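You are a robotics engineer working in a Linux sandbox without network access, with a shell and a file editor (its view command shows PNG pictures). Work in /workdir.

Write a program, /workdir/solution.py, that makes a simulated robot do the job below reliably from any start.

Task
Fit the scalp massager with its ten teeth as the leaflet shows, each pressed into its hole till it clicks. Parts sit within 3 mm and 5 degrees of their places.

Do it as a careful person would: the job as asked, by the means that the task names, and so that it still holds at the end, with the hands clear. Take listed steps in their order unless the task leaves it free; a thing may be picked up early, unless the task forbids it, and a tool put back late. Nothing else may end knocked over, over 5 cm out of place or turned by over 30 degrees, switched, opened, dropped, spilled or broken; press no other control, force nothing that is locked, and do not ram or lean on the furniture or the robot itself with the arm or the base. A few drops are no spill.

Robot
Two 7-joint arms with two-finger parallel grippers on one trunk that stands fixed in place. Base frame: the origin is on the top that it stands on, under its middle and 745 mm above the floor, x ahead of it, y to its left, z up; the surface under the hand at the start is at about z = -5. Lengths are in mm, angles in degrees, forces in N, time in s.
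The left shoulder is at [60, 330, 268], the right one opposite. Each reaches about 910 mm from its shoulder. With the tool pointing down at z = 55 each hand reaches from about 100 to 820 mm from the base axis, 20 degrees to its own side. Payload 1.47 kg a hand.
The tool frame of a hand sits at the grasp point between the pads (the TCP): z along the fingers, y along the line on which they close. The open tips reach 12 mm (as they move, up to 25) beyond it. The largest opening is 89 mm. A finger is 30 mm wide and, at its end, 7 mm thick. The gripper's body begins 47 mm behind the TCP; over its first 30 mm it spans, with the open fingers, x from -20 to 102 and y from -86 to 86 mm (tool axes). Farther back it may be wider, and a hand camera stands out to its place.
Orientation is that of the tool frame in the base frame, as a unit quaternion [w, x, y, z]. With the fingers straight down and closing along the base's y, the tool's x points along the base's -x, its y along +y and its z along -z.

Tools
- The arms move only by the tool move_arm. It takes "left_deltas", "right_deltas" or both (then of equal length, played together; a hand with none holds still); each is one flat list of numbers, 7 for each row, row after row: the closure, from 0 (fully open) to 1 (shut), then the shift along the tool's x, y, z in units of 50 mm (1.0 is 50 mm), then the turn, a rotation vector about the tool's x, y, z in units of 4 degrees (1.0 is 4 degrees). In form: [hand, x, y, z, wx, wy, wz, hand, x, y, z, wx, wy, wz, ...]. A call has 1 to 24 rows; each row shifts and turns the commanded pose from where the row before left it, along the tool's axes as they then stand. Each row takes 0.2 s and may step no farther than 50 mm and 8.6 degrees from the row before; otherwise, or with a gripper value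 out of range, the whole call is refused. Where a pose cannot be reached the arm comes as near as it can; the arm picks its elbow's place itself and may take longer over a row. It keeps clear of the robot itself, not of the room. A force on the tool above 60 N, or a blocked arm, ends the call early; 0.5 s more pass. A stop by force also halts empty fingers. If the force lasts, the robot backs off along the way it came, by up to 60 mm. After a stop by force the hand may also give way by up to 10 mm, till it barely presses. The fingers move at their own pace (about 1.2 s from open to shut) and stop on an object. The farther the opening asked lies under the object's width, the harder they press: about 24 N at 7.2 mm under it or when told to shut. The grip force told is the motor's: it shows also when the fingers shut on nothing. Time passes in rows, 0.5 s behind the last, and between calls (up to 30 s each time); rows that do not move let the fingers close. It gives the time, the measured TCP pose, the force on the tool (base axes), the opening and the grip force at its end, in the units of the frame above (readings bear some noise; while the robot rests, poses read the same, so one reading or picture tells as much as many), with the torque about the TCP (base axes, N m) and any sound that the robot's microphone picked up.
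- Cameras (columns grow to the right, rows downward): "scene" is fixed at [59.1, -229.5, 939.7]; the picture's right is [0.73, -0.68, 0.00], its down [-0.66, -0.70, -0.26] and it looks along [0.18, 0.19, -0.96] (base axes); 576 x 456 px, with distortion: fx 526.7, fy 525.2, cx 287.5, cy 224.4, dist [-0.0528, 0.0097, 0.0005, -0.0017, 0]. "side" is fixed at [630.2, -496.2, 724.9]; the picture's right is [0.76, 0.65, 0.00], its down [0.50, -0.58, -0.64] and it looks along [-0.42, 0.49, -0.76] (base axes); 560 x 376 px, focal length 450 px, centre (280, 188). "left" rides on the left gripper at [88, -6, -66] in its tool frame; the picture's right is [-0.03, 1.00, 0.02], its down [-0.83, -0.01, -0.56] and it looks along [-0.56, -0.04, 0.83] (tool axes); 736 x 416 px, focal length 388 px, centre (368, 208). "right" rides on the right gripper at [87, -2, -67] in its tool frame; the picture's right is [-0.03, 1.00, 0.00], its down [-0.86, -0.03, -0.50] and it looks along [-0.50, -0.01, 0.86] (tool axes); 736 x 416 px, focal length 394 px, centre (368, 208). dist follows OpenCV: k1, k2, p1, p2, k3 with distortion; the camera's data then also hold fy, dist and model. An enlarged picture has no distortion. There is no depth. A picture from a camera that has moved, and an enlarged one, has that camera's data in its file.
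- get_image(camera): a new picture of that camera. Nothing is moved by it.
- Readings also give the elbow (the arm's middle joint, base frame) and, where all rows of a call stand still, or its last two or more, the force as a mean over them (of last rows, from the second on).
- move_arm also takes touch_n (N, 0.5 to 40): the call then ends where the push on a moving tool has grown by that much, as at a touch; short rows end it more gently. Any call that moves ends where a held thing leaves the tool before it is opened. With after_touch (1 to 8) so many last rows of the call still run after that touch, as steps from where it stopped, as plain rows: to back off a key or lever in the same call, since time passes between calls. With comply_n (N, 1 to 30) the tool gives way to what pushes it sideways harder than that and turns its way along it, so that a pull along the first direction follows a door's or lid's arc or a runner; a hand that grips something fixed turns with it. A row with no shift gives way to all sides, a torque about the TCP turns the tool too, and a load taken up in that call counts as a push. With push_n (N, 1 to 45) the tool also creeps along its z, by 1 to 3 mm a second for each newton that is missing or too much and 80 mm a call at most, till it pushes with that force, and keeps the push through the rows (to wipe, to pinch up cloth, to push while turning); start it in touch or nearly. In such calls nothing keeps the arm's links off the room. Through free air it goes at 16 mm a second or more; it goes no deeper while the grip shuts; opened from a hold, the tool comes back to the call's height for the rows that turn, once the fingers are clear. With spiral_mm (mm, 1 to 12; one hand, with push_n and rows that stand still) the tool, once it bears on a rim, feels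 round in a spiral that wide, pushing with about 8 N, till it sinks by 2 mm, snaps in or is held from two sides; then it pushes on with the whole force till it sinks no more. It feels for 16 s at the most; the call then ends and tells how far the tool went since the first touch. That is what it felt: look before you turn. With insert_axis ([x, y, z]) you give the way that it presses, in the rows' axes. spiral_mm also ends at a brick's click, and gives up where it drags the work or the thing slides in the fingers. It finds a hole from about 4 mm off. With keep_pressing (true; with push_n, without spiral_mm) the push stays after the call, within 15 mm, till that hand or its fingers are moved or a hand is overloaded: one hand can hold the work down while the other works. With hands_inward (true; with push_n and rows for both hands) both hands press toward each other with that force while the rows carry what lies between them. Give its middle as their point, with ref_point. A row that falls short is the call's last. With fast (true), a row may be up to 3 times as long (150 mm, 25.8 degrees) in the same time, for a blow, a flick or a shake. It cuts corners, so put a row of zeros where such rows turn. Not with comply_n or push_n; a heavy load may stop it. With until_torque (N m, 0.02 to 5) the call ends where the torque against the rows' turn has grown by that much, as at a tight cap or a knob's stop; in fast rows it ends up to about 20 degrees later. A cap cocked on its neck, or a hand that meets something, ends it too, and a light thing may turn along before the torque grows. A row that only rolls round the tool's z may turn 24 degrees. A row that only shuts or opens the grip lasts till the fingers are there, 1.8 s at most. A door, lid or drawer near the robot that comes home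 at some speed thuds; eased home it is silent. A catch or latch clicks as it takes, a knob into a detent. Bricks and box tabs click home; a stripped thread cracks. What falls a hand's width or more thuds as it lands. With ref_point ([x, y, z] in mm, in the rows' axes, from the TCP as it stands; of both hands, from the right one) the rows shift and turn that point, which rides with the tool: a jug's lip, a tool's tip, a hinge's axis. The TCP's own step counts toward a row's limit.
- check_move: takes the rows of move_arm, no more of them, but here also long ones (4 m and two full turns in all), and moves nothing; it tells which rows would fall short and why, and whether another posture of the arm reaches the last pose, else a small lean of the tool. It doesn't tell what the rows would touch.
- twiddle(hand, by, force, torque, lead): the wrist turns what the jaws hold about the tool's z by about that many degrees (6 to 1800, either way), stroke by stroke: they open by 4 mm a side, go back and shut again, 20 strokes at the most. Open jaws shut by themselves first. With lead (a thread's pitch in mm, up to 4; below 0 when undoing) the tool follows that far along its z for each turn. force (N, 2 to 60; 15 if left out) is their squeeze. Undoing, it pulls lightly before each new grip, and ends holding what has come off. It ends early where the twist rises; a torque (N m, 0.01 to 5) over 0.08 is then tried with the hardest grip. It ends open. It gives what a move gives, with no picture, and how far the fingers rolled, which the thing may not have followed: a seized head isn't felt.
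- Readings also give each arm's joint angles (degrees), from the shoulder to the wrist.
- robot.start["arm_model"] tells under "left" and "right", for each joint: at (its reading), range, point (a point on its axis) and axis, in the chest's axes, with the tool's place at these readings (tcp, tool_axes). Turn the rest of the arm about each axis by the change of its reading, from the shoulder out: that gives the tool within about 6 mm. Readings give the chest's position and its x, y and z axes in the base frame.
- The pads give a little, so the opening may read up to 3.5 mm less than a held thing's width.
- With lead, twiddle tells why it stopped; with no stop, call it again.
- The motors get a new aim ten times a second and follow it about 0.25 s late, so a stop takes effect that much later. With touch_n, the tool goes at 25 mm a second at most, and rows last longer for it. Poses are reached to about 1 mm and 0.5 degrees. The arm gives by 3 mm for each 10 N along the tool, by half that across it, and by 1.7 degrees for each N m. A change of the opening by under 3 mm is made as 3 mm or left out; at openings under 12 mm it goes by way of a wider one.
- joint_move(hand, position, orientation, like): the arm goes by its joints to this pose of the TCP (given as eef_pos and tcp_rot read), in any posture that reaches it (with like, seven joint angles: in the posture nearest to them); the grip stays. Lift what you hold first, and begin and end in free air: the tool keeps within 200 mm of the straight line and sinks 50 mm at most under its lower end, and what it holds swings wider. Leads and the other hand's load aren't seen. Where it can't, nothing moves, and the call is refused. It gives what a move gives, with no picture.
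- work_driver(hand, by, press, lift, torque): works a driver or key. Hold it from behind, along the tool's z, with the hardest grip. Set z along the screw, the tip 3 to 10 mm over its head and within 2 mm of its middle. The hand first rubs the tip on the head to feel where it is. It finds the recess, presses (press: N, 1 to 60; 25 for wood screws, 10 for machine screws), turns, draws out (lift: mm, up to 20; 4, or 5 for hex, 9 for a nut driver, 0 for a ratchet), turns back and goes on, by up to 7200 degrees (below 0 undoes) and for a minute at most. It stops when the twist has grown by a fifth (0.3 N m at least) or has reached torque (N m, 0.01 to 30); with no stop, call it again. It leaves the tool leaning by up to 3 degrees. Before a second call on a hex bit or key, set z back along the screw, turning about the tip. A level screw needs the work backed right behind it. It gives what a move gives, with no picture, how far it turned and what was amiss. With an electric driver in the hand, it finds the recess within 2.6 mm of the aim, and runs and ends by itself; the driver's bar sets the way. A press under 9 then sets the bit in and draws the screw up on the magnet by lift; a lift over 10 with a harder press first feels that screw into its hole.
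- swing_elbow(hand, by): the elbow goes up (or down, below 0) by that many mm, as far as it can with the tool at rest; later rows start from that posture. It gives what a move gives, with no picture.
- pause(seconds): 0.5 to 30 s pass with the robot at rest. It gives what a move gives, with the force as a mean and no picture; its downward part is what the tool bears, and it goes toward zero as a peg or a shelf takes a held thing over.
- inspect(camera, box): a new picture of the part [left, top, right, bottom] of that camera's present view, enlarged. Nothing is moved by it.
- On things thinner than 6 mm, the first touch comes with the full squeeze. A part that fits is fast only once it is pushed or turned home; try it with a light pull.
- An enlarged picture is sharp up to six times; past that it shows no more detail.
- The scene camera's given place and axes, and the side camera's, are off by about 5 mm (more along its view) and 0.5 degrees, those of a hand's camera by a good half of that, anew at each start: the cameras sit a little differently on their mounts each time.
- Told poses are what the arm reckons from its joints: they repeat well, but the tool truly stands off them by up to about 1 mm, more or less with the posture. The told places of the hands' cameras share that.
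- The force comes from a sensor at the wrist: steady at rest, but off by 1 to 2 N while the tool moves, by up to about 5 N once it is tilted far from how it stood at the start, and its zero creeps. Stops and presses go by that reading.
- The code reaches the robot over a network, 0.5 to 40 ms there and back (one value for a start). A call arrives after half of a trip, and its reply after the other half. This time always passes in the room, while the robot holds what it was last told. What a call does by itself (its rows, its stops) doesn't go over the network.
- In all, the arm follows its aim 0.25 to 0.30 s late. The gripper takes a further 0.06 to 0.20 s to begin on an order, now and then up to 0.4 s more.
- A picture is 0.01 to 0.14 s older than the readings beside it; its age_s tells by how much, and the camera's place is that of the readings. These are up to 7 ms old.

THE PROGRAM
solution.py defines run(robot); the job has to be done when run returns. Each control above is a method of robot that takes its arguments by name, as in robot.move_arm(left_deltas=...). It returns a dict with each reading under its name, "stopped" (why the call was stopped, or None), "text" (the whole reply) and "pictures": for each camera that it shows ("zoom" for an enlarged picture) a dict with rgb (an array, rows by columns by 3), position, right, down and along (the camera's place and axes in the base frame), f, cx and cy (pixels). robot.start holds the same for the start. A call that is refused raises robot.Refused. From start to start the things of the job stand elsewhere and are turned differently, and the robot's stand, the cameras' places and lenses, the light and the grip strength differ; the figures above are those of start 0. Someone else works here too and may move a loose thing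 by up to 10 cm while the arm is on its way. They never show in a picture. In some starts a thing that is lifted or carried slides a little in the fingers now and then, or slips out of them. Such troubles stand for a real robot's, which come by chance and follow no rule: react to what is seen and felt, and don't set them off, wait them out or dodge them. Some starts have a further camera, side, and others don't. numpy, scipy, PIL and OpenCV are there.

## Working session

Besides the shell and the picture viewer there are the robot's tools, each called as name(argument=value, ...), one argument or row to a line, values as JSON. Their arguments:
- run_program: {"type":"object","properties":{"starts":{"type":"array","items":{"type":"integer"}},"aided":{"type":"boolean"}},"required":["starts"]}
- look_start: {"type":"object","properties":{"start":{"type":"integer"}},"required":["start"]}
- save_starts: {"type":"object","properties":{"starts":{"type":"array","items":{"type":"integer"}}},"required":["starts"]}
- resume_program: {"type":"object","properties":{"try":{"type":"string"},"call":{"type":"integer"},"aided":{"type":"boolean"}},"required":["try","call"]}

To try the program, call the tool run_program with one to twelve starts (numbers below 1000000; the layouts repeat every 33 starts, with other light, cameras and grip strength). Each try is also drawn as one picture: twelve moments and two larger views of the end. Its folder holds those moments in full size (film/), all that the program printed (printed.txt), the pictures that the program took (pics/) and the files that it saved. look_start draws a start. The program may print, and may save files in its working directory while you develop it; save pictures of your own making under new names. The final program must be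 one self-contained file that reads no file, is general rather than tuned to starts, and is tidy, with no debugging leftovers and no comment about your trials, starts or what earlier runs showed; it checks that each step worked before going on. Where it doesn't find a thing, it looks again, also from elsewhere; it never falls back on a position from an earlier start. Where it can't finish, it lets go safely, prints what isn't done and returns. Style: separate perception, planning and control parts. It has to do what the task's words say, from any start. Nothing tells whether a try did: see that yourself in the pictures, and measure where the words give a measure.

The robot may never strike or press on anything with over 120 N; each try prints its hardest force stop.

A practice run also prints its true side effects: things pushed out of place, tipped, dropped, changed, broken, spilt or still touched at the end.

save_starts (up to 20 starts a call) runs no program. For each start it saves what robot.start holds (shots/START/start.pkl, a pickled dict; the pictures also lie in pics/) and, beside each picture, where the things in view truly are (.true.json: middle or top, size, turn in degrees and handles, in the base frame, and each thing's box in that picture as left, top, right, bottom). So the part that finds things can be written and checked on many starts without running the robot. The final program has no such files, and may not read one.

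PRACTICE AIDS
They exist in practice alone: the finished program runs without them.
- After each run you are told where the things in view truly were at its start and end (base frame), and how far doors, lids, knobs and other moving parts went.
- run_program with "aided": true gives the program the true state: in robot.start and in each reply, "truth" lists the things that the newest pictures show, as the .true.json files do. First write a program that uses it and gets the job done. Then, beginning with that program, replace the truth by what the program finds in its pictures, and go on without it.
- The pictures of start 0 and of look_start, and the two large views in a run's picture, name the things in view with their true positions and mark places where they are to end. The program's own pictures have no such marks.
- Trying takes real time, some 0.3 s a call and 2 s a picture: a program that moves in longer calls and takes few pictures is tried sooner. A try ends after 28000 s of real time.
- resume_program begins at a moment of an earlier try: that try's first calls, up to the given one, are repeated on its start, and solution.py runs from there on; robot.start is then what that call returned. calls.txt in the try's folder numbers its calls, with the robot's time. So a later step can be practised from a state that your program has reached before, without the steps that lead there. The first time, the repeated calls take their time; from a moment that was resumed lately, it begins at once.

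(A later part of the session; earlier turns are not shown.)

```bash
            legs = (line_of_poses(start, first, 10, 3), across, line_of_poses(last, goal, 10, 3))
            if all(self.clearance(leg, opening, held).min() >= least
                   for leg, least in zip(legs, (ends[0], 16 if held else 11, ends[1]))):
                path = np.vstack([legs[0], legs[1][1:], legs[2][1:]])
                postures, reached = arm.solve(across[::3])
                bend = max(176, postures[0, 3], postures[-1, 3])
                if (reached[1:-1].all() and postures[:, 3].max() <= bend + 1
                        and self.distance(arm.skeleton(postures)[:, 8:17]).min() > 55):
                    yield path

    # ---- taking and placing

    def insertions(self, held, holder, hole):
        """Poses with the held tooth in a hole, as deep as it goes freely, and their cost."""
        poses = upright_poses(held, holder.mouth(hole) - FREE_DEPTH * self.scene.scale * UP,
                              self.YAWS + holder.frame.yaw)
        return poses, self.approach_cost(poses, RELEASE_OPENING, least=0.6)

    def insertion_cost(self, held, holder, hole):
        """The cost of the best insertion for each hand."""
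        poses, cost = self.insertions(held, holder, hole)
        return {hand: self.with_posture(hand, poses, cost).min() for hand in self.arms}

    def standing_picks(self, teeth, holder, hole):
        """Ways to take one of the standing teeth so that it can go into a hole."""
        picks, tip = [], tip_reach(2 * TOOTH_RADIUS)
        for tilts in ((0,), (-12, 12), (-24, 24), (-35, 35)):
            for tilt, (depth, penalty), offset in itertools.product(
                    tilts, ((14, 0.0), (9.5, 0.8)), (0, -5, 5)):
                pinch = np.array([offset, 0, tip - 3])
                grips = [poses_at(tooth.below_top(depth - 3), pinch, self.YAWS, tilted(tilt))
                         for tooth in teeth]
                held = Tooth(teeth[0].kind, frame_of(grips[0][0]).relative(teeth[0].frame))
                placing = self.insertion_cost(held, holder, hole)
                if np.isinf(min(placing.values())):
                    continue
                crowding = np.concatenate([self.approach_cost(poses, PICK_OPENING, tooth, 2.0)
                                           for poses, tooth in zip(grips, teeth)])
                for hand in self.arms:
                    extra = placing[hand] + penalty + abs(tilt) / 20 + abs(offset) / 25
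                    costs = self.with_posture(hand, np.vstack(grips), crowding + extra)
                    picks += [Pick(cost, hand, teeth[i // len(self.YAWS)], pose, PICK_OPENING, pinch)
                              for i, (cost, pose) in enumerate(zip(costs, np.vstack(grips)))
                              if np.isfinite(cost)]
            if picks and min(pick.cost for pick in picks) < 1.5 + abs(tilts[0]) / 20:
                break
        return sorted(picks, key=lambda pick: pick.cost)

    def lying_grip(self, point, yaws, tilt, opening, shift=0.0):
        """Poses, and the pinch, that grip a point of a lying tooth with a finger on the ground."""
        lift = TOOTH_RADIUS * self.scene.scale - 0.2
        angle, side = math.radians(max(abs(tilt), 1)), 1 if tilt >= 0 else -1
        along = (min(lift / math.tan(angle), 2 * FINGER_HALF_WIDTH) - lift * math.tan(angle)) / 2
        corner = np.array([-side * FINGER_HALF_WIDTH, 0, tip_reach(opening)])
        pinch = corner + rotation(tilted(-tilt)) @ [side * along + shift, 0, -lift]
        return poses_at(point, pinch, yaws, tilted(tilt)), pinch

    def lying_picks(self, tooth, holder, hole):
        """Ways to take a lying tooth: slanted, to stand it in a hole, or just to move it."""
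        peg, grips = bearing(-tooth.frame.axis), []
        for opening, penalty in ((PICK_OPENING, 0.0), (17.0, 0.7)):
            for tilt, depth in itertools.product((50, 55, 60, 65), (7.5, 9.5)):
                grips.append((True, penalty + abs(tilt - 60) / 15 + (9.5 - depth) / 6,
                              depth, peg, tilt, opening, 0))
            for turn, tilt, share in itertools.product(
                    (0, 180), (0, -10, 10, -20, 20, -30, 30, 45), (0.25, 0.4, 0.6)):
                grips.append((False, penalty + abs(tilt) / 40 + 2 * abs(share - 0.4),
                              share * tooth.length, peg + turn, tilt, opening, 0))
        for turn, (tilt, shift) in itertools.product((-90, 90), (
                (0, 0), (0, -6), (0, 6), (0, -10), (0, 10), (-20, 0), (20, 0), (-30, 0), (30, 0), (45, 0))):
            grips.append((False, 1.2 + abs(tilt) / 40 + abs(shift) / 15, tooth.length / 2,
                          peg + turn, tilt, tooth.length + 12, shift))
        picks = []
        for upright, penalty, depth, yaw, tilt, opening, shift in grips:
            poses, pinch = self.lying_grip(tooth.below_top(depth), yaw, tilt, opening, shift)
            cost = self.approach_cost(raised(poses, 3), opening, tooth)[0] + penalty
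            if np.isfinite(cost):
                held = Tooth(tooth.kind, frame_of(poses[0]).relative(tooth.frame))
                placing = (self.insertion_cost(held, holder, hole) if upright
                           else dict.fromkeys(self.arms, 4.0))
                picks += [Pick(cost + placing[hand], hand, tooth, poses[0], opening, pinch, upright)
                          for hand in self.arms]
        for hand in self.arms if picks else ():
            own = [pick for pick in picks if pick.hand == hand]
            poses = np.array([pick.pose for pick in own])
            strain = np.maximum(*(self.posture_cost(hand, raised(poses, rise)) for rise in (0, 50)))
            for pick, cost in zip(own, strain):
                pick.cost += cost
        return sorted((pick for pick in picks if np.isfinite(pick.cost)), key=lambda pick: pick.cost)

    def resting_places(self, hand, joints, held, lean, opening, holder, hole):
        """Poses that lay the held tooth on bare table, where a slanted grip can take it."""
        work, radius = self.scene.massager.frame, TOOTH_RADIUS * self.scene.scale
        spots = work.out(np.column_stack(grid(
            np.arange(-140, 141, 35), (-190, -155, -120, -90, 90, 120, 155), [0])))
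        spots[:, 2] = self.scene.table + radius
        balls = self.balls()
        room = (np.linalg.norm(spots[:, None, :2] - balls[:, :2], axis=-1) - balls[:, 3]).min(1)
        for frame, box, margin in self.obstacles():
            room = np.minimum(room, box_distance(frame.into(spots), box) * frame.scale - margin)
        keep = (room > held.length / 2 + 4) & (spots[:, 0] > self.arms[hand].shoulder[0])
        index, yaws = grid(np.flatnonzero(keep), self.YAWS)
        spots, room = spots[index.astype(int)], room[index.astype(int)]
        if len(spots) == 0:
            return []
        poses = poses_at(spots, held.middle, yaws, lean)
        cost = self.approach_cost(raised(poses, 4), opening) + excess(room, 55, 20)
        tops = pose_axes(poses) @ held.frame.axis
        again, _ = self.lying_grip(spots + tops * (held.length / 2 - 7.5), bearing(-tops), 60,
                                   PICK_OPENING)
        lying = frame_of(poses[0]).carry(held.frame)
        placing = self.insertion_cost(Tooth(held.kind, frame_of(again[0]).relative(lying)), holder, hole)
        crowding = self.approach_cost(raised(again, 4), PICK_OPENING)
        cost += np.min([self.with_posture(taker, again, crowding + min(placing[taker], 6))
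                        for taker in self.arms], 0)
        return self.ranked(hand, poses, cost, joints)

    def presses(self, hand, joints, tooth):
        """Poses with the shut finger tips on a tooth's top; best first."""
        yaws, tilt = grid(self.YAWS, (0, -7, 7))
        poses = poses_at(tooth.below_top(0), tip_reach(0) * UP, yaws, tilted(tilt))
        return self.ranked(hand, poses, self.approach_cost(poses, 0, tooth) + np.abs(tilt) / 4, joints)


def line_of_poses(start, end, spacing, turn, least=1):
    change = end - start
    steps = max(np.linalg.norm(change[:3]) / spacing, np.linalg.norm(change[3:]) / turn, least)
    return np.linspace(start, end, int(math.ceil(steps)) + 1)


E
python3 - <<'E'
s=open('10_models.py').read()
s=s.replace('''PAD_RECESS = 1.0        # a pad ends this far short of its finger's tip
FINGER_HALF_WIDTH = 15.7
''','''FINGER_HALF_WIDTH = 15.7
FULL_OPENING = 89.0
PICK_OPENING = 24.0
RELEASE_OPENING = 14.5
''').replace("HOLE_RADIUS = 3.68\n","HOLE_RADIUS = 3.68\nFREE_DEPTH = 6.5        # a peg slides in about this far before it has to be pressed\n")
open('10_models.py','w').write(s)
E
cat > 60_rig.py <<'E'
# ======================================================================
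# Control: the arms, grippers and cameras
# ======================================================================

HANDS = ("left", "right")


class Setback(Exception):
    """A step did not work; the job looks again and tries anew."""


class Rig:
    """The robot's controls in terms of poses, with the newest readings."""

    def __init__(self, robot):
        self.robot, self.reading = robot, robot.start
        self.closure = {hand: float(np.clip(1 - self.opening(hand) / FULL_OPENING, 0, 1))
                        for hand in HANDS}
        self.lenses = {name: View(picture) for name, picture in robot.start["pictures"].items()}
        self.mounts = {hand: self.tool(hand).relative(self.lenses[hand].camera) for hand in HANDS}
        self.mount_errors = {hand: [] for hand in HANDS}
        self.whites = {}
        self.clicks = 0

    # ---- readings

    def tool(self, hand):
        w, x, y, z = self.reading[hand + "_tcp_rot"]
        return Frame(self.reading[hand + "_eef_pos"], Rotation.from_quat([x, y, z, w]).as_matrix())

    def pose(self, hand):
        return pose_of(self.tool(hand))

    def joints(self, hand):
        return np.array(self.reading[hand + "_joint angles"], float)

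    def opening(self, hand):
        return float(self.reading[hand + "_grip_width"])

    def force(self, hand):
        return np.array(self.reading[hand + "_contact_force"], float)

    def listen(self, reply):
        sound = str(reply.get("heard", ""))
        self.clicks += "snap" in sound or "click" in sound
        return reply

    # ---- cameras

    def view(self, camera, picture, whole):
        """A picture as a view: colour cast and mounting error removed, fingers masked."""
        view = View(picture)
        if camera in HANDS:
            view.tool = view.camera.carry(self.mounts[camera].relative(Frame(np.zeros(3))))
            errors = self.mount_errors[camera]
            if whole and self.opening(camera) > FULL_OPENING - 0.5:
                fit = fit_fingers(view)
                errors.append((fit.support, view.tool.into(fit.frame.origin)))
                note("fingers", camera, *errors[-1])
            if errors:
                best = max(support for support, _ in errors)
                error = np.median([e for support, e in errors if support > best - 0.1], 0)
                view.camera = Frame(view.camera.origin - view.tool.axes @ error, view.camera.axes)
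            fingers = [view.tool.out(corners(box)) for box in hand_boxes(self.opening(camera))[:4]]
            view.blocked = view.cover(fingers, 2)
        if whole:
            self.whites.setdefault(camera, []).append(white_balance(view))
        view.white = np.median(self.whites[camera][-3:], 0)
        return view

    def picture(self, camera):
        reply = self.listen(self.robot.get_image(camera=camera))
        return self.view(camera, reply["pictures"][camera], True)

    def close_up(self, camera, points, margin):
        """An enlarged picture of the points with a margin (mm); None if out of sight."""
        lens = self.lenses[camera]
        if camera in HANDS:
            lens.camera = self.tool(camera).carry(self.mounts[camera])
        pixels = lens.project(points)
        border = margin * lens.pixels_per_mm(np.mean(points, 0))
        low = np.clip(pixels.min(0) - border, 0, lens.size)
        high = np.clip(pixels.max(0) + border, 0, lens.size)
        if np.any(high - low < 4):
            return None
        size = lens.size * np.clip(np.max((high - low) / lens.size), 1 / 5.5, 1)
        low = np.clip((low + high - size) / 2, 0, lens.size - size)
        reply = self.listen(self.robot.inspect(camera=camera, box=[int(v) for v in (*low, *low + size)]))
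        return self.view(camera, reply["pictures"]["zoom"], False)

    # ---- moves

    def rows(self, hand, path):
        """Rows that lead along a path whose first pose is the present one."""
        axes = pose_axes(path)
        shifts = (np.diff(path[:, :3], axis=0)[:, None] @ axes[:-1])[:, 0]
        turns = Rotation.from_matrix(np.swapaxes(axes[:-1], 1, 2) @ axes[1:]).as_rotvec(degrees=True)
        return np.c_[np.full(len(shifts), self.closure[hand]), shifts / 50, turns / 4]

    def still(self, hand, count=1):
        return np.tile([self.closure[hand], 0, 0, 0, 0, 0, 0], (count, 1))

    def play(self, hand, rows, **options):
        """Run rows; gives the reason if they were stopped."""
        for first in range(0, len(rows), 24):
            deltas = {hand + "_deltas": [float(v) for v in rows[first:first + 24].ravel()]}
            self.reading = self.listen(self.robot.move_arm(**deltas, **options))
            if self.reading["stopped"]:
                return self.reading["stopped"]
        return None

    def in_reach(self, hand, path):
        spacing = 1.0
        while len(thinned(path, 60 * spacing, 20 * spacing)) > 25:
            spacing *= 1.25
        rows = self.rows(hand, thinned(path, 60 * spacing, 20 * spacing))
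        try:
            reply = self.robot.check_move(**{hand + "_deltas": [float(v) for v in rows.ravel()]})
        except self.robot.Refused:
            return False
        return "fall short" not in reply["text"]

    def follow(self, hand, path):
        """Travel through free air."""
        stopped = self.play(hand, np.vstack([self.rows(hand, thinned(path, 42, 8.2)), self.still(hand)]))
        if stopped:
            raise Setback(f"the {hand} arm was stopped on its way ({stopped})")
        if np.linalg.norm(self.tool(hand).origin - path[-1, :3]) > 6:
            raise Setback(f"the {hand} arm fell short of its goal")

    def line_to(self, hand, goal, spacing):
        start = self.pose(hand)
        start[3] = goal[3] + wrap(start[3] - goal[3])
        return line_of_poses(start, goal, spacing, 4)

    def settle(self, hand, goal, tolerance=1.5):
        """Go straight to a pose nearby and correct what is left over sideways."""
        for _ in range(4):
            self.follow(hand, self.line_to(hand, goal, 25))
            if np.linalg.norm(self.tool(hand).origin[:2] - goal[:2]) <= tolerance:
                break

    def shift(self, hand, by, spacing=10.0, **options):
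        """Shift the commanded pose, also under load; gives the reason of a stop."""
        start = self.pose(hand)
        path = line_of_poses(start, start + np.r_[by, 0, 0, 0], spacing, 4)
        return self.play(hand, self.rows(hand, path), **options)

    def lower(self, hand, height, force, spacing=1.0):
        """Sink gently until the TCP is at a height or meets something; True if it did."""
        way = self.tool(hand).origin[2] - height
        return way > 0 and bool(self.shift(hand, -way * UP, max(spacing, way / 23.5), touch_n=force))

    def set_opening(self, hand, opening):
        closure = float(np.clip(1 - opening / FULL_OPENING, 0, 1))
        if abs(closure - self.closure[hand]) > 0.005:
            self.closure[hand] = closure
            self.play(hand, self.still(hand))


def thinned(path, spacing, turn):
    """As few of a path's poses as keep its corners and the steps within the limits."""
    moves = np.diff(path, axis=0)
    path = path[np.r_[True, np.linalg.norm(moves, axis=1) > 1e-6]] if len(path) > 2 else path
    moves = np.diff(path, axis=0)
    kept = [0]
    for i in range(1, len(path) - 1):
        ahead = path[i + 1] - path[kept[-1]]
        if (np.linalg.norm(ahead[:3]) > spacing or abs(ahead[3]) + np.linalg.norm(ahead[4:]) > turn
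                or unit(moves[i - 1]) @ unit(moves[i]) < 0.8):
            kept.append(i)
    return path[kept + [len(path) - 1]]


E
cat > 70_job.py <<'E'
# ======================================================================
# Control: moving about and looking round
# ======================================================================

@dataclass
class Load:
    """A tooth in a hand: the pick that took it, and how it sits now in the tool frame."""
    pick: Pick
    held: Tooth
    width: float


class Workplace:
    """Moves the hands safely and keeps the scene up to date."""

    def __init__(self, robot):
        self.rig, self.scene = Rig(robot), Scene()
        chest = np.array(robot.start["chest position"], float)
        self.arms = {hand: Arm(hand, robot.start["arm_model"][hand], chest) for hand in HANDS}
        self.planner = Planner(self.arms, self.scene)
        self.load = None

    def held(self, hand):
        return self.load.held if self.load and self.load.pick.hand == hand else None

    def carried(self):
        """The tooth in the hand, if any, in the base frame."""
        if self.load is None:
            return []
        held = self.load.held
        return [Tooth(held.kind, self.rig.tool(self.load.pick.hand).carry(held.frame))]

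    # ---- moving about

    def travel(self, hand, goal, then=()):
        """Go to a pose if a clear route leads there and on through the later poses."""
        rig = self.rig
        routes = self.planner.routes(hand, rig.pose(hand), rig.joints(hand), goal,
                                     rig.opening(hand), self.held(hand))
        for path in itertools.islice(routes, 4):
            onward = [path[-1] + pose - goal for pose in then]
            if rig.in_reach(hand, np.vstack([path, *onward])):
                rig.follow(hand, path)
                return True
        return False

    def park(self, hand, busy):
        places = self.planner.parking(hand, self.rig.joints(hand), busy)
        return any(self.travel(hand, pose) for _, pose in places[:40:8])

    def reach(self, hand, goal, then=()):
        """Travel, after taking the other arm out of the way."""
        arm, other = self.arms[hand], HANDS[hand == "left"]
        postures = np.linspace(self.rig.joints(hand), arm.solve(goal[None])[0][0], 4)[1:]
        busy = arm.skeleton(postures)[:, 6:].reshape(-1, 3)
        if self.planner.arms_gap(other, self.rig.joints(other), busy) < 240:
            self.park(other, busy)
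        return self.travel(hand, goal, then)

    def aim(self, point, distance, slant, hands=HANDS, unlike=None):
        """Bring a hand's camera to bear on a point; gives the hand, or None."""
        rig = self.rig
        hands = [self.load.pick.hand] if self.load else hands
        options = [(cost + np.linalg.norm(pose[:2] - self.arms[hand].shoulder[:2]) / 500, hand, pose)
                   for hand in hands for cost, pose in self.planner.viewpoints(
                       hand, rig.joints(hand), rig.mounts[hand], point, distance, slant,
                       self.held(hand), unlike)[:20:4]]
        for _, hand, pose in sorted(options, key=lambda option: option[0]):
            if self.reach(hand, pose):
                return hand
        return None

    def overview(self, point, distance=330):
        """A hand and its whole picture from above a point; both None if out of reach."""
        hand = self.aim(np.r_[point[:2], self.scene.table], distance, 8)
        if hand is None:
            return None, None
        if not self.held(hand):
            self.rig.set_opening(hand, FULL_OPENING)
        return hand, self.rig.picture(hand)

    def fixed_views(self):
        return [self.rig.picture(camera) for camera in self.rig.lenses if camera not in HANDS]

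    # ---- the first look

    def survey(self):
        """Find the massager, the leaflet, the racks and the loose teeth."""
        rig, scene = self.rig, self.scene
        views = {camera: rig.view(camera, picture, True)
                 for camera, picture in rig.robot.start["pictures"].items()}
        for attempt in range(4):
            score, frame = max((spot_massager(view, scene, (320, 0), 640, 5)
                                for view in views.values()), key=lambda found: found[0])
            scene.massager = Holder(frame, HOLES, MASSAGER_BOXES)
            figures, scene.leaflet = spot_leaflet(list(views.values()), scene)
            note("first", score, frame.origin, figures)
            if score > 0.45 and figures > 0.4:
                break
            self.step_aside(attempt)
            views = {camera: rig.picture(camera) for camera in views}
        else:
            raise Setback("the massager and its leaflet are not in sight")
        self.find_massager(measure=True)
        self.find_racks()
        self.find_loose_teeth([rack.frame.origin for rack in scene.racks])

    def step_aside(self, attempt):
        """Draw both hands back high over the table, to see past them and from elsewhere."""
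        for hand, arm in self.arms.items():
            start = self.rig.pose(hand)
            high = raised(start, max(370 - start[2], 0))
            swing = arm.side * (20 if attempt % 2 else -20)
            there = arm.shoulder + 280 * heading(arm.azimuth(start) + swing)
            back = np.r_[there[:2], high[2], high[3] + swing, high[4:]]
            path = np.vstack([line_of_poses(start, high, 10, 3), line_of_poses(high, back, 10, 3)])
            if self.rig.in_reach(hand, path):
                self.rig.follow(hand, path)

    # ---- the massager

    def find_massager(self, measure=False):
        """Find the massager from above; measure also takes its height and size."""
        scene, massager = self.scene, self.scene.massager
        last = massager.frame
        for offset in ((-15, 0, 0), (-90, 60, 0), (60, -60, 0)):
            hand, view = self.overview(last.out(offset), 270)
            if view is None:
                continue
            _, massager.frame = spot_massager(view, scene, last.origin, 300, 2.5)
            free = freedoms(3 * LEVEL, [2 * UP], 0.04 * measure)
            fit = fit_holder([view], massager, free, self.carried(), starts=400)
            note("massager", fit.frame.origin, fit.frame.yaw, fit.frame.scale, fit.parts)
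            massager.frame = fit.frame
            if fit.support > 0.4 and (not measure or self.measure_massager(hand)):
                scene.mat = spot_mat(view, scene)
                return
        massager.frame = last
        raise Setback("the massager was not found")

    def measure_massager(self, hand):
        """Take the table's height and the size of all parts from two close views."""
        scene, massager = self.scene, self.scene.massager
        head, views = massager.frame.out([-46, 0, 0]), []
        for _ in range(2):
            if self.aim(head, 180, 20, [hand], views[0].camera.origin if views else None) is None:
                return False
            views.append(self.rig.close_up(hand, massager.corners()[0], 8))
        free = freedoms(2 * LEVEL, [0.7 * UP], 0.02)
        massager.frame = fit_holder(views[:1], massager, free, starts=400).frame
        along_sight = np.r_[0.03 * (massager.frame.origin - views[0].camera.origin), 0, 0, 0, 0.03]
        fit = fit_holder(views, massager, np.vstack([0.25 * free, along_sight]), starts=400)
        note("measured", fit.frame.origin, fit.frame.yaw, fit.frame.scale, fit.parts)
        if min(fit.parts[1::2]) < 0.25:
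            return False
        massager.frame, scene.scale = fit.frame, fit.frame.scale
        scene.table = fit.frame.origin[2] - (MASSAGER_HEIGHT + MAT_HEIGHT) * scene.scale
        return True

    def sight_holder(self, hand, holder, hole, slack=2.0):
        """Measure a holder round one hole from where the hand is; gives the view if it is there."""
        points = np.vstack([holder.mouth(hole), holder.seated(hole, "short").below_top(0)])
        view = self.rig.close_up(hand, points, 24)
        if view is None:
            return None
        others = self.carried() + self.scene.loose
        turn = pivots(Tooth("short", holder.frame), holder.mouth(hole), [0.5 * slack * UP])
        fit = fit_holder([view], holder, np.vstack([freedoms([*slack * LEVEL, 0.6 * UP]), turn]), others)
        note("sight", hole, fit.frame.out(holder.holes[hole]), fit.frame.out(holder.holes[hole]) - holder.mouth(hole), fit.parts, fit.count)
        if fit.support < 0.42 or fit.count < 40:
            return None
        holder.frame = fit.frame
        return view

    # ---- racks and loose teeth

    def find_racks(self):
        """Look for racks until two are known: where the fixed cameras hint, then beside the mat."""
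        scene, work = self.scene, self.scene.massager.frame
        hints = [frame.origin for view in self.fixed_views()
                 for frame in spot_racks(view, scene, work.origin, 400, 4)]
        hints += list(work.out([(x, y, 0) for y in (0, 100, -100) for x in (-210, 210)]))
        for hint in hints:
            if len(scene.racks) < 2 and not self.near_rack(hint, 130):
                self.find_rack(hint)

    def near_rack(self, point, distance):
        return any(np.linalg.norm((rack.frame.origin - point)[:2]) < distance for rack in self.scene.racks)

    def find_rack(self, hint):
        scene = self.scene
        hand = self.aim(hint, 260, 28)
        if hand is None:
            return
        if not self.held(hand):
            self.rig.set_opening(hand, FULL_OPENING)
        for frame in spot_racks(self.rig.picture(hand), scene, hint, 240, 2):
            if len(scene.racks) < 2 and not self.near_rack(frame.origin, 70):
                view = self.rig.close_up(hand, frame.out(corners(((-65, -40, -19), (65, 40, 30)))), 10)
                rack = view and identify_rack(view, frame, scene, self.carried())
                scene.racks += [rack] if rack else []

    def missing(self, kind):
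        """How many teeth of a kind are not accounted for."""
        needed = sum(len(holes) for step_kind, holes in LEAFLET_STEPS if step_kind == kind)
        return needed - sum(tooth.kind == kind for tooth in self.scene.teeth() + self.carried())

    def find_loose_teeth(self, places):
        """Look down on one place after another until all ten teeth are accounted for."""
        scene = self.scene
        feet = [frame.out(corners(box)) for frame, box in self.planner.plates]
        for place in places:
            kinds = [kind for kind in TOOTH_LENGTH if self.missing(kind) > 0]
            hand, view = self.overview(place) if kinds else (None, None)
            for kind in kinds if view else ():
                for guess in spot_loose_teeth(view, scene, place, kind, feet if kind == "long" else []):
                    if self.missing(kind) > 0:
                        self.confirm_loose_tooth(hand, guess)

    def confirm_loose_tooth(self, hand, guess):
        known = self.scene.teeth()
        if any(np.linalg.norm(tooth.middle - guess.middle) < 9 for tooth in known):
            return
        view = self.rig.close_up(hand, guess.balls()[:, :3], 18)
        fit = view and fit_lying_tooth(view, guess, 2.5, known)
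        if fit and fit.support > 0.5 and fit.count > 80:
            self.scene.loose.append(Tooth(guess.kind, fit.frame))
        note("confirm", fit and (Tooth(guess.kind, fit.frame).middle, bearing(fit.frame.axis), fit.support, fit.count))

    def refind(self, holder):
        """Look again for a holder that is not where or as it was."""
        if holder is self.scene.massager:
            self.find_massager()
            return
        self.scene.racks.remove(holder)
        self.find_rack(holder.frame.origin)
        if len(self.scene.racks) < 2:
            self.find_racks()


# ======================================================================
# Control: the job
# ======================================================================

TOUCH_FORCE = 2.5
PRESS_FORCE = 50.0


class Job(Workplace):
    """Takes the teeth one by one, stands each in its hole and presses it home."""

    def __init__(self, robot):
        super().__init__(robot)
        self.pressed = set()

    def fit(self, kind, hole):
        """Fit one hole, trying again after setbacks; True once its tooth has clicked."""
        for _ in range(10):
            try:
                if hole not in self.scene.massager.filled:
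                    self.advance(kind, hole)
                if hole in self.scene.massager.filled:
                    self.press(hole)
                    return True
            except Setback as setback:
                print(f"Hole {hole[1]} of the {hole[0]} row: {setback}; trying again.")
        return False

    def advance(self, kind, hole):
        """Bring a tooth one move nearer to standing in its hole."""
        massager = self.scene.massager
        if self.load is None:
            self.take(kind, hole)
        if not (self.load.pick.upright and self.stand_in(massager, hole)):
            self.lay_down(massager, hole)

    # ---- taking a tooth

    def take(self, kind, hole):
        scene, rig = self.scene, self.rig
        if self.missing(kind) > 0:
            self.find_loose_teeth([scene.massager.frame.origin] + [rack.frame.origin for rack in scene.racks])
        slots = {rack.seated(slot): (rack, slot) for rack in scene.racks
                 for slot in rack.filled if rack.filled[slot] == kind}
        picks = [pick for tooth in scene.loose if tooth.kind == kind
                 for pick in self.planner.lying_picks(tooth, scene.massager, hole)]
        if slots and not picks:
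            picks = self.planner.standing_picks(list(slots), scene.massager, hole)
        for pick in sorted(picks, key=lambda pick: pick.cost)[:12]:
            note("pick", pick.hand, pick.cost, pick.pose, pick.opening, pick.pinch, pick.upright)
            rig.set_opening(pick.hand, max(pick.opening, PICK_OPENING))
            if self.reach(pick.hand, raised(pick.pose, 38), [pick.pose]):
                if pick.tooth in slots:
                    self.take_standing(pick, *slots[pick.tooth])
                else:
                    self.take_lying(pick)
                return
        raise Setback(f"no {kind} tooth is in reach")

    def take_standing(self, pick, rack, slot):
        rig, hand = self.rig, pick.hand
        if self.sight_holder(hand, rack, slot) is None:
            self.refind(rack)
            raise Setback("the rack is not where it was")
        tooth = rack.seated(slot)
        pick.pose = pick.pose + np.r_[tooth.middle - pick.tooth.middle, 0, 0, 0]
        pick.tooth = tooth
        rig.settle(hand, raised(pick.pose, 20), 0.6)
        if rig.lower(hand, pick.pose[2], 2 * TOUCH_FORCE, 4):
            rig.shift(hand, 30 * UP)
            raise Setback("the fingers met something above the rack")
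        del rack.filled[slot]
        self.grip(pick, 2 * TOOTH_RADIUS * self.scene.scale)

    def take_lying(self, pick):
        rig, scene, hand = self.rig, self.scene, pick.hand
        scene.loose.remove(pick.tooth)
        view = rig.close_up(hand, pick.tooth.balls()[:, :3], 14)
        fit = view and fit_lying_tooth(view, pick.tooth, 2.0, scene.teeth())
        note("lying", fit and (Tooth(pick.tooth.kind, fit.frame).middle, bearing(fit.frame.axis), fit.support, fit.count))
        if not fit or fit.support < 0.5 or fit.frame.axis @ pick.tooth.frame.axis < 0.95:
            raise Setback("the loose tooth is not where it was")
        tooth = Tooth(pick.tooth.kind, fit.frame)
        turn = rotation(UP * wrap(bearing(tooth.frame.axis) - bearing(pick.tooth.frame.axis)))
        pick.pose = pose_of(Frame(tooth.middle, turn).carry(Frame(-pick.tooth.middle)).carry(
            frame_of(pick.pose)))
        pick.tooth = tooth
        rig.set_opening(hand, pick.opening)
        rig.settle(hand, raised(pick.pose, 24), 0.4)
        rig.lower(hand, pick.pose[2] + 4, 2 * TOUCH_FORCE, 3) or rig.lower(hand, pick.pose[2] - 3, TOUCH_FORCE, 0.6)
        ground = rig.pose(hand)[2] - pick.pose[2]
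        note("ground", ground, rig.force(hand))
        if ground > 2.5:
            rig.shift(hand, 35 * UP)
            raise Setback("the fingers met something beside the loose tooth")
        endwise = abs(pick.held.frame.axis[1]) > 0.7
        width = tooth.length if endwise else 2 * TOOTH_RADIUS * scene.scale
        rig.shift(hand, (0.9 + max(tip_reach(width) - tip_reach(pick.opening), 0)) * UP)
        self.grip(pick, width)

    def grip(self, pick, width):
        """Shut the fingers on the tooth, check that they hold it and draw it up."""
        rig, hand = self.rig, pick.hand
        rig.set_opening(hand, 0)
        note("grip", rig.opening(hand), width, rig.force(hand), rig.pose(hand) - pick.pose)
        if abs(rig.opening(hand) - width + 0.7) > 2.5:
            rig.set_opening(hand, pick.opening)
            rig.shift(hand, 40 * UP)
            raise Setback("the fingers did not close on the tooth")
        pick.pose = rig.pose(hand)
        self.load = Load(pick, pick.held, rig.opening(hand))
        rig.shift(hand, 24 * UP, 6)
        self.check_load()

    def check_load(self):
        """Make sure that the tooth is still between the fingers."""
        if self.load and self.rig.opening(self.load.pick.hand) < 0.6 * self.load.width:
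            self.load = None
            raise Setback("the tooth slipped out of the fingers")

    def measure_load(self):
        """See how the tooth sits in the fingers now."""
        self.check_load()
        load, hand = self.load, self.load.pick.hand
        view = self.rig.close_up(hand, self.carried()[0].balls()[:, :3], 11)
        fit = fit_held_tooth(view, load.held, load.pick.pinch)
        frame = view.tool.relative(fit.frame)
        note("held", frame.origin - load.held.frame.origin, turn_between(load.held.frame.axis, frame.axis), fit.support, fit.count)
        if fit.support > 0.45:
            load.held = Tooth(load.held.kind, frame)

    # ---- putting it down

    def stand_in(self, holder, hole):
        """Stand the held tooth in a hole and let go; False if no pose allows it."""
        rig, hand = self.rig, self.load.pick.hand
        poses, cost = self.planner.insertions(self.load.held, holder, hole)
        tallest = max([0] + [TOOTH_LENGTH[kind] - PEG_LENGTH for kind in holder.filled.values()])
        hover = (tallest + FREE_DEPTH) * self.scene.scale + 22
        for cost, pose in self.planner.ranked(hand, poses, cost, rig.joints(hand))[:8]:
            note("insert", cost, pose)
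            if self.reach(hand, raised(pose, hover), [pose]):
                break
        else:
            return False
        yaw = pose[3]

        def above(height):
            return upright_poses(self.load.held, holder.mouth(hole) + height * UP, yaw)[0]

        self.measure_load()
        if self.sight_holder(hand, holder, hole) is None:
            self.refind(holder)
            raise Setback("the hole is not where it was")
        for attempt in range(3):
            rig.settle(hand, above(13))
            self.measure_load()
            self.sight_holder(hand, holder, hole, 1.0)
            rig.settle(hand, above(2), 0.3)
            rig.lower(hand, above(-PEG_LENGTH * self.scene.scale)[2], 3.5)
            depth = above(0)[2] - rig.pose(hand)[2]
            note("depth", depth, rig.force(hand), rig.pose(hand) - above(0))
            if depth > 4:
                break
            rig.shift(hand, 6 * UP)
        else:
            raise Setback("the peg did not find its hole")
        rig.set_opening(hand, RELEASE_OPENING)
        holder.filled[hole], self.load = self.load.held.kind, None
        rig.shift(hand, 40 * UP)
        return True

    def lay_down(self, holder, hole):
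        """Lay the held tooth on the table, where it can be taken at a slant."""
        rig, load, hand = self.rig, self.load, self.load.pick.hand
        lean = rotation(-load.pick.pose[3] * UP) @ np.r_[load.pick.pose[4:], 0]
        opening = load.width + 12
        places = self.planner.resting_places(hand, rig.joints(hand), load.held, lean, opening, holder, hole)
        for cost, pose in places[:60:6]:
            note("rest", cost, pose)
            if self.reach(hand, raised(pose, 25), [pose]):
                break
        else:
            raise Setback("there is no place to lay the tooth down")
        self.check_load()
        rig.lower(hand, pose[2] + 8, TOUCH_FORCE, 3) or rig.lower(hand, pose[2] - 4, TOUCH_FORCE, 0.7)
        rig.shift(hand, 0.6 * UP)
        tooth = self.carried()[0]
        rig.set_opening(hand, opening)
        self.load = None
        rig.shift(hand, 40 * UP)
        self.confirm_loose_tooth(hand, tooth)
        self.find_loose_teeth([tooth.middle])

    # ---- pressing it home

    def press(self, hole):
        rig, massager = self.rig, self.scene.massager
        tooth = massager.seated(hole)
        options = [(cost + np.linalg.norm(rig.pose(hand)[:3] - pose[:3]) / 300, hand, pose)
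                   for hand in HANDS
                   for cost, pose in self.planner.presses(hand, rig.joints(hand), tooth)[:12:3]]
        for cost, hand, pose in sorted(options, key=lambda option: option[0]):
            note("press", hand, cost, pose)
            if self.reach(hand, raised(pose, 28), [raised(pose, -10)]):
                break
        else:
            raise Setback("the tooth's top is out of reach")
        rig.set_opening(hand, 0)
        if self.sight_holder(hand, massager, hole) is None:
            self.refind(massager)
            raise Setback("the massager is not where it was")
        pose = pose + np.r_[massager.seated(hole).middle - tooth.middle, 0, 0, 0]
        rig.settle(hand, raised(pose, 8), 0.5)
        rest, clicks = rig.force(hand), rig.clicks
        rig.lower(hand, pose[2] - 4, TOUCH_FORCE)
        note("top", rig.pose(hand) - pose)
        pushed = np.zeros(3)
        for _ in range(20):
            force = rig.force(hand) - rest
            note("  F", force, rig.pose(hand)[:3] - pose[:3], rig.clicks - clicks)
            if rig.clicks > clicks or force[2] > PRESS_FORCE - 3:
                break
            depth = min(2.0, 0.3 * (PRESS_FORCE - force[2]))
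            drift = rig.pose(hand)[:2] - pose[:2] - 0.15 * force[:2]
            step = np.r_[pushed[:2] * depth / (2 - pushed[2]) - 0.8 * drift, -depth]
            rig.shift(hand, step)
            pushed += step
        rig.shift(hand, -pushed, 4)
        rig.shift(hand, 28 * UP)
        self.pressed.add(hole)


def run(robot):
    job = Job(robot)
    job.survey()
    for kind, holes in LEAFLET_STEPS:
        for hole in holes:
            if not job.fit(kind, hole):
                return
E
cat > ../dev/tail.py <<'E'


# DEV
import time as _time, pickle as _pickle, traceback as _tb
_LOG = open("log.txt", "w") if __name__ != "sol" else None
_N = [0]
def _fmt(v):
    if isinstance(v, np.ndarray) and v.ndim == 0: v = float(v)
    if isinstance(v, (np.ndarray, list, tuple)): return "[" + " ".join(_fmt(x) for x in v) + "]"
    if isinstance(v, (float, np.floating)): return "%.1f" % v if abs(v) > 1.2 else "%.3g" % round(v, 3)
    return str(v)
def note(*a):
    print("#%d" % _N[0], *[_fmt(x) for x in a], file=_LOG, flush=True)
_print = print
def print(*a, **k):
    if "file" not in k and _LOG: _print("#%d !!" % _N[0], *a, file=_LOG, flush=True)
    _print(*a, **k)
class _Spy:
    def __init__(s, r): s._r = r; s.start = r.start; s.Refused = r.Refused; s.calls = [("start", {}, {k: v for k, v in r.start.items() if k != "pictures"})]
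    def __getattr__(s, n):
        def f(**k):
            r = getattr(s._r, n)(**k); _N[0] += 1
            s.calls.append((n, k, {a: b for a, b in r.items() if a != "pictures"}))
            if n == "check_move" and "short" in r["text"]: note("  check", r["text"][:150])
            if r.get("heard"): note("  heard", r["heard"])
            if r.get("stopped") and "as much as was asked" not in r["stopped"]: note("  stopped", r["stopped"])
            return r
        return f
_view = Rig.view
_VIEWS = {}
def _spyview(self, camera, picture, whole):
    v = _view(self, camera, picture, whole)
    if _LOG:
        _VIEWS[_N[0], camera] = _pickle.dumps(dict(pic={k: x for k, x in picture.items() if k != "rgb"}, origin=v.camera.origin, white=v.white, tool=v.tool and (v.tool.origin, v.tool.axes), opening=camera in HANDS and self.opening(camera)))
        cv2.imwrite("v%03d_%s.png" % (_N[0], camera), picture["rgb"][..., ::-1])
    return v
Rig.view = _spyview
_run = run
def run(robot):
    spy = _Spy(robot); t = _time.time()
    try: _run(spy)
    except Exception: note(_tb.format_exc()); raise
    finally:
        note("real", _time.time() - t, "cpu", _time.process_time())
        _pickle.dump((spy.calls, _VIEWS), open("calls.pkl", "wb"))
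E
cat > ../dev/build.sh <<'E'
cd /workdir; cat src/[0-9]*.py dev/tail.py > dev/sol.py; cp dev/sol.py solution.py
E
sh ../dev/build.sh; cd ../dev; python3 -c "
from truth import *; from sol import *; import time
st=start(0); sc=Scene(scale=1.01)
arms={h:Arm(h,st['arm_model'][h],np.array(st['chest position'])) for h in HANDS}
print(arms['left'].solve(np.array([[373.7,80.4,100.3,0,0,0]])))
sc.massager=Holder(Frame.flat(311,-116,15,-91,1.01),HOLES,MASSAGER_BOXES)
sc.racks=[Holder(Frame.flat(277,-328,14,172,1.01),dict(enumerate(RACK_SLOTS)),RACK_BOXES,{0:'medium',1:'medium',2:'long'})]
sc.massager.filled={('far',3):'short',('near',3):'short'}
P=Planner(arms,sc)
t=time.time();pk=P.standing_picks(sc.racks[0].teeth()[:2],sc.massager,('far',2));note(time.time()-t,len(pk),pk[0].cost,pk[0].hand,pk[0].pose,pk[0].pinch)
sc.massager.filled={}
T=Tooth('short',Frame.along([370,100,0],heading(-82),1.01));sc.loose=[T]
t=time.time();pk=P.lying_picks(T,sc.massager,('far',3));note(time.time()-t,[(p.cost,p.hand,p.pose,p.upright) for p in pk[:3]])
p=[p for p in pk if not p.upright][0];j=np.array(st[p.hand+'_joint angles'])
t=time.time();r=P.resting_places(p.hand,j,p.held,np.zeros(3),24,sc.massager,('far',3));note(time.time()-t,r[:2])
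t=time.time();r=next(P.routes(p.hand,raised(p.pose,24),j,raised(r[0][1],25),10,p.held));note(time.time()-t,len(r),len(thinned(r,42,8.2)))
"
```

```text
(array([[ 3.85211298e+01, -1.07495326e+00,  7.91523820e-05,
         1.41548904e+02, -1.72013250e-03,  3.95216391e+01,
        -1.41481254e+02]]), array([ True]))
#0 0.525 276 0.516 left [278.5 -345.5 63.1 30.0 0 0] [5.0 0 21.8]
#0 1.5 [[4.5 left [373.3 76.6 20.0 98.0 0 0] False] [4.5 right [373.3 76.6 20.0 278.0 0 0] False] [4.5 right [373.3 76.6 20.0 98.0 0 0] False]]
#0 2.0 [[6.6 [464.1 -120.7 20.0 30.0 0 0]] [6.6 [428.1 -155.5 20.0 30.0 0 0]]]
#0 0.037 31 15
```

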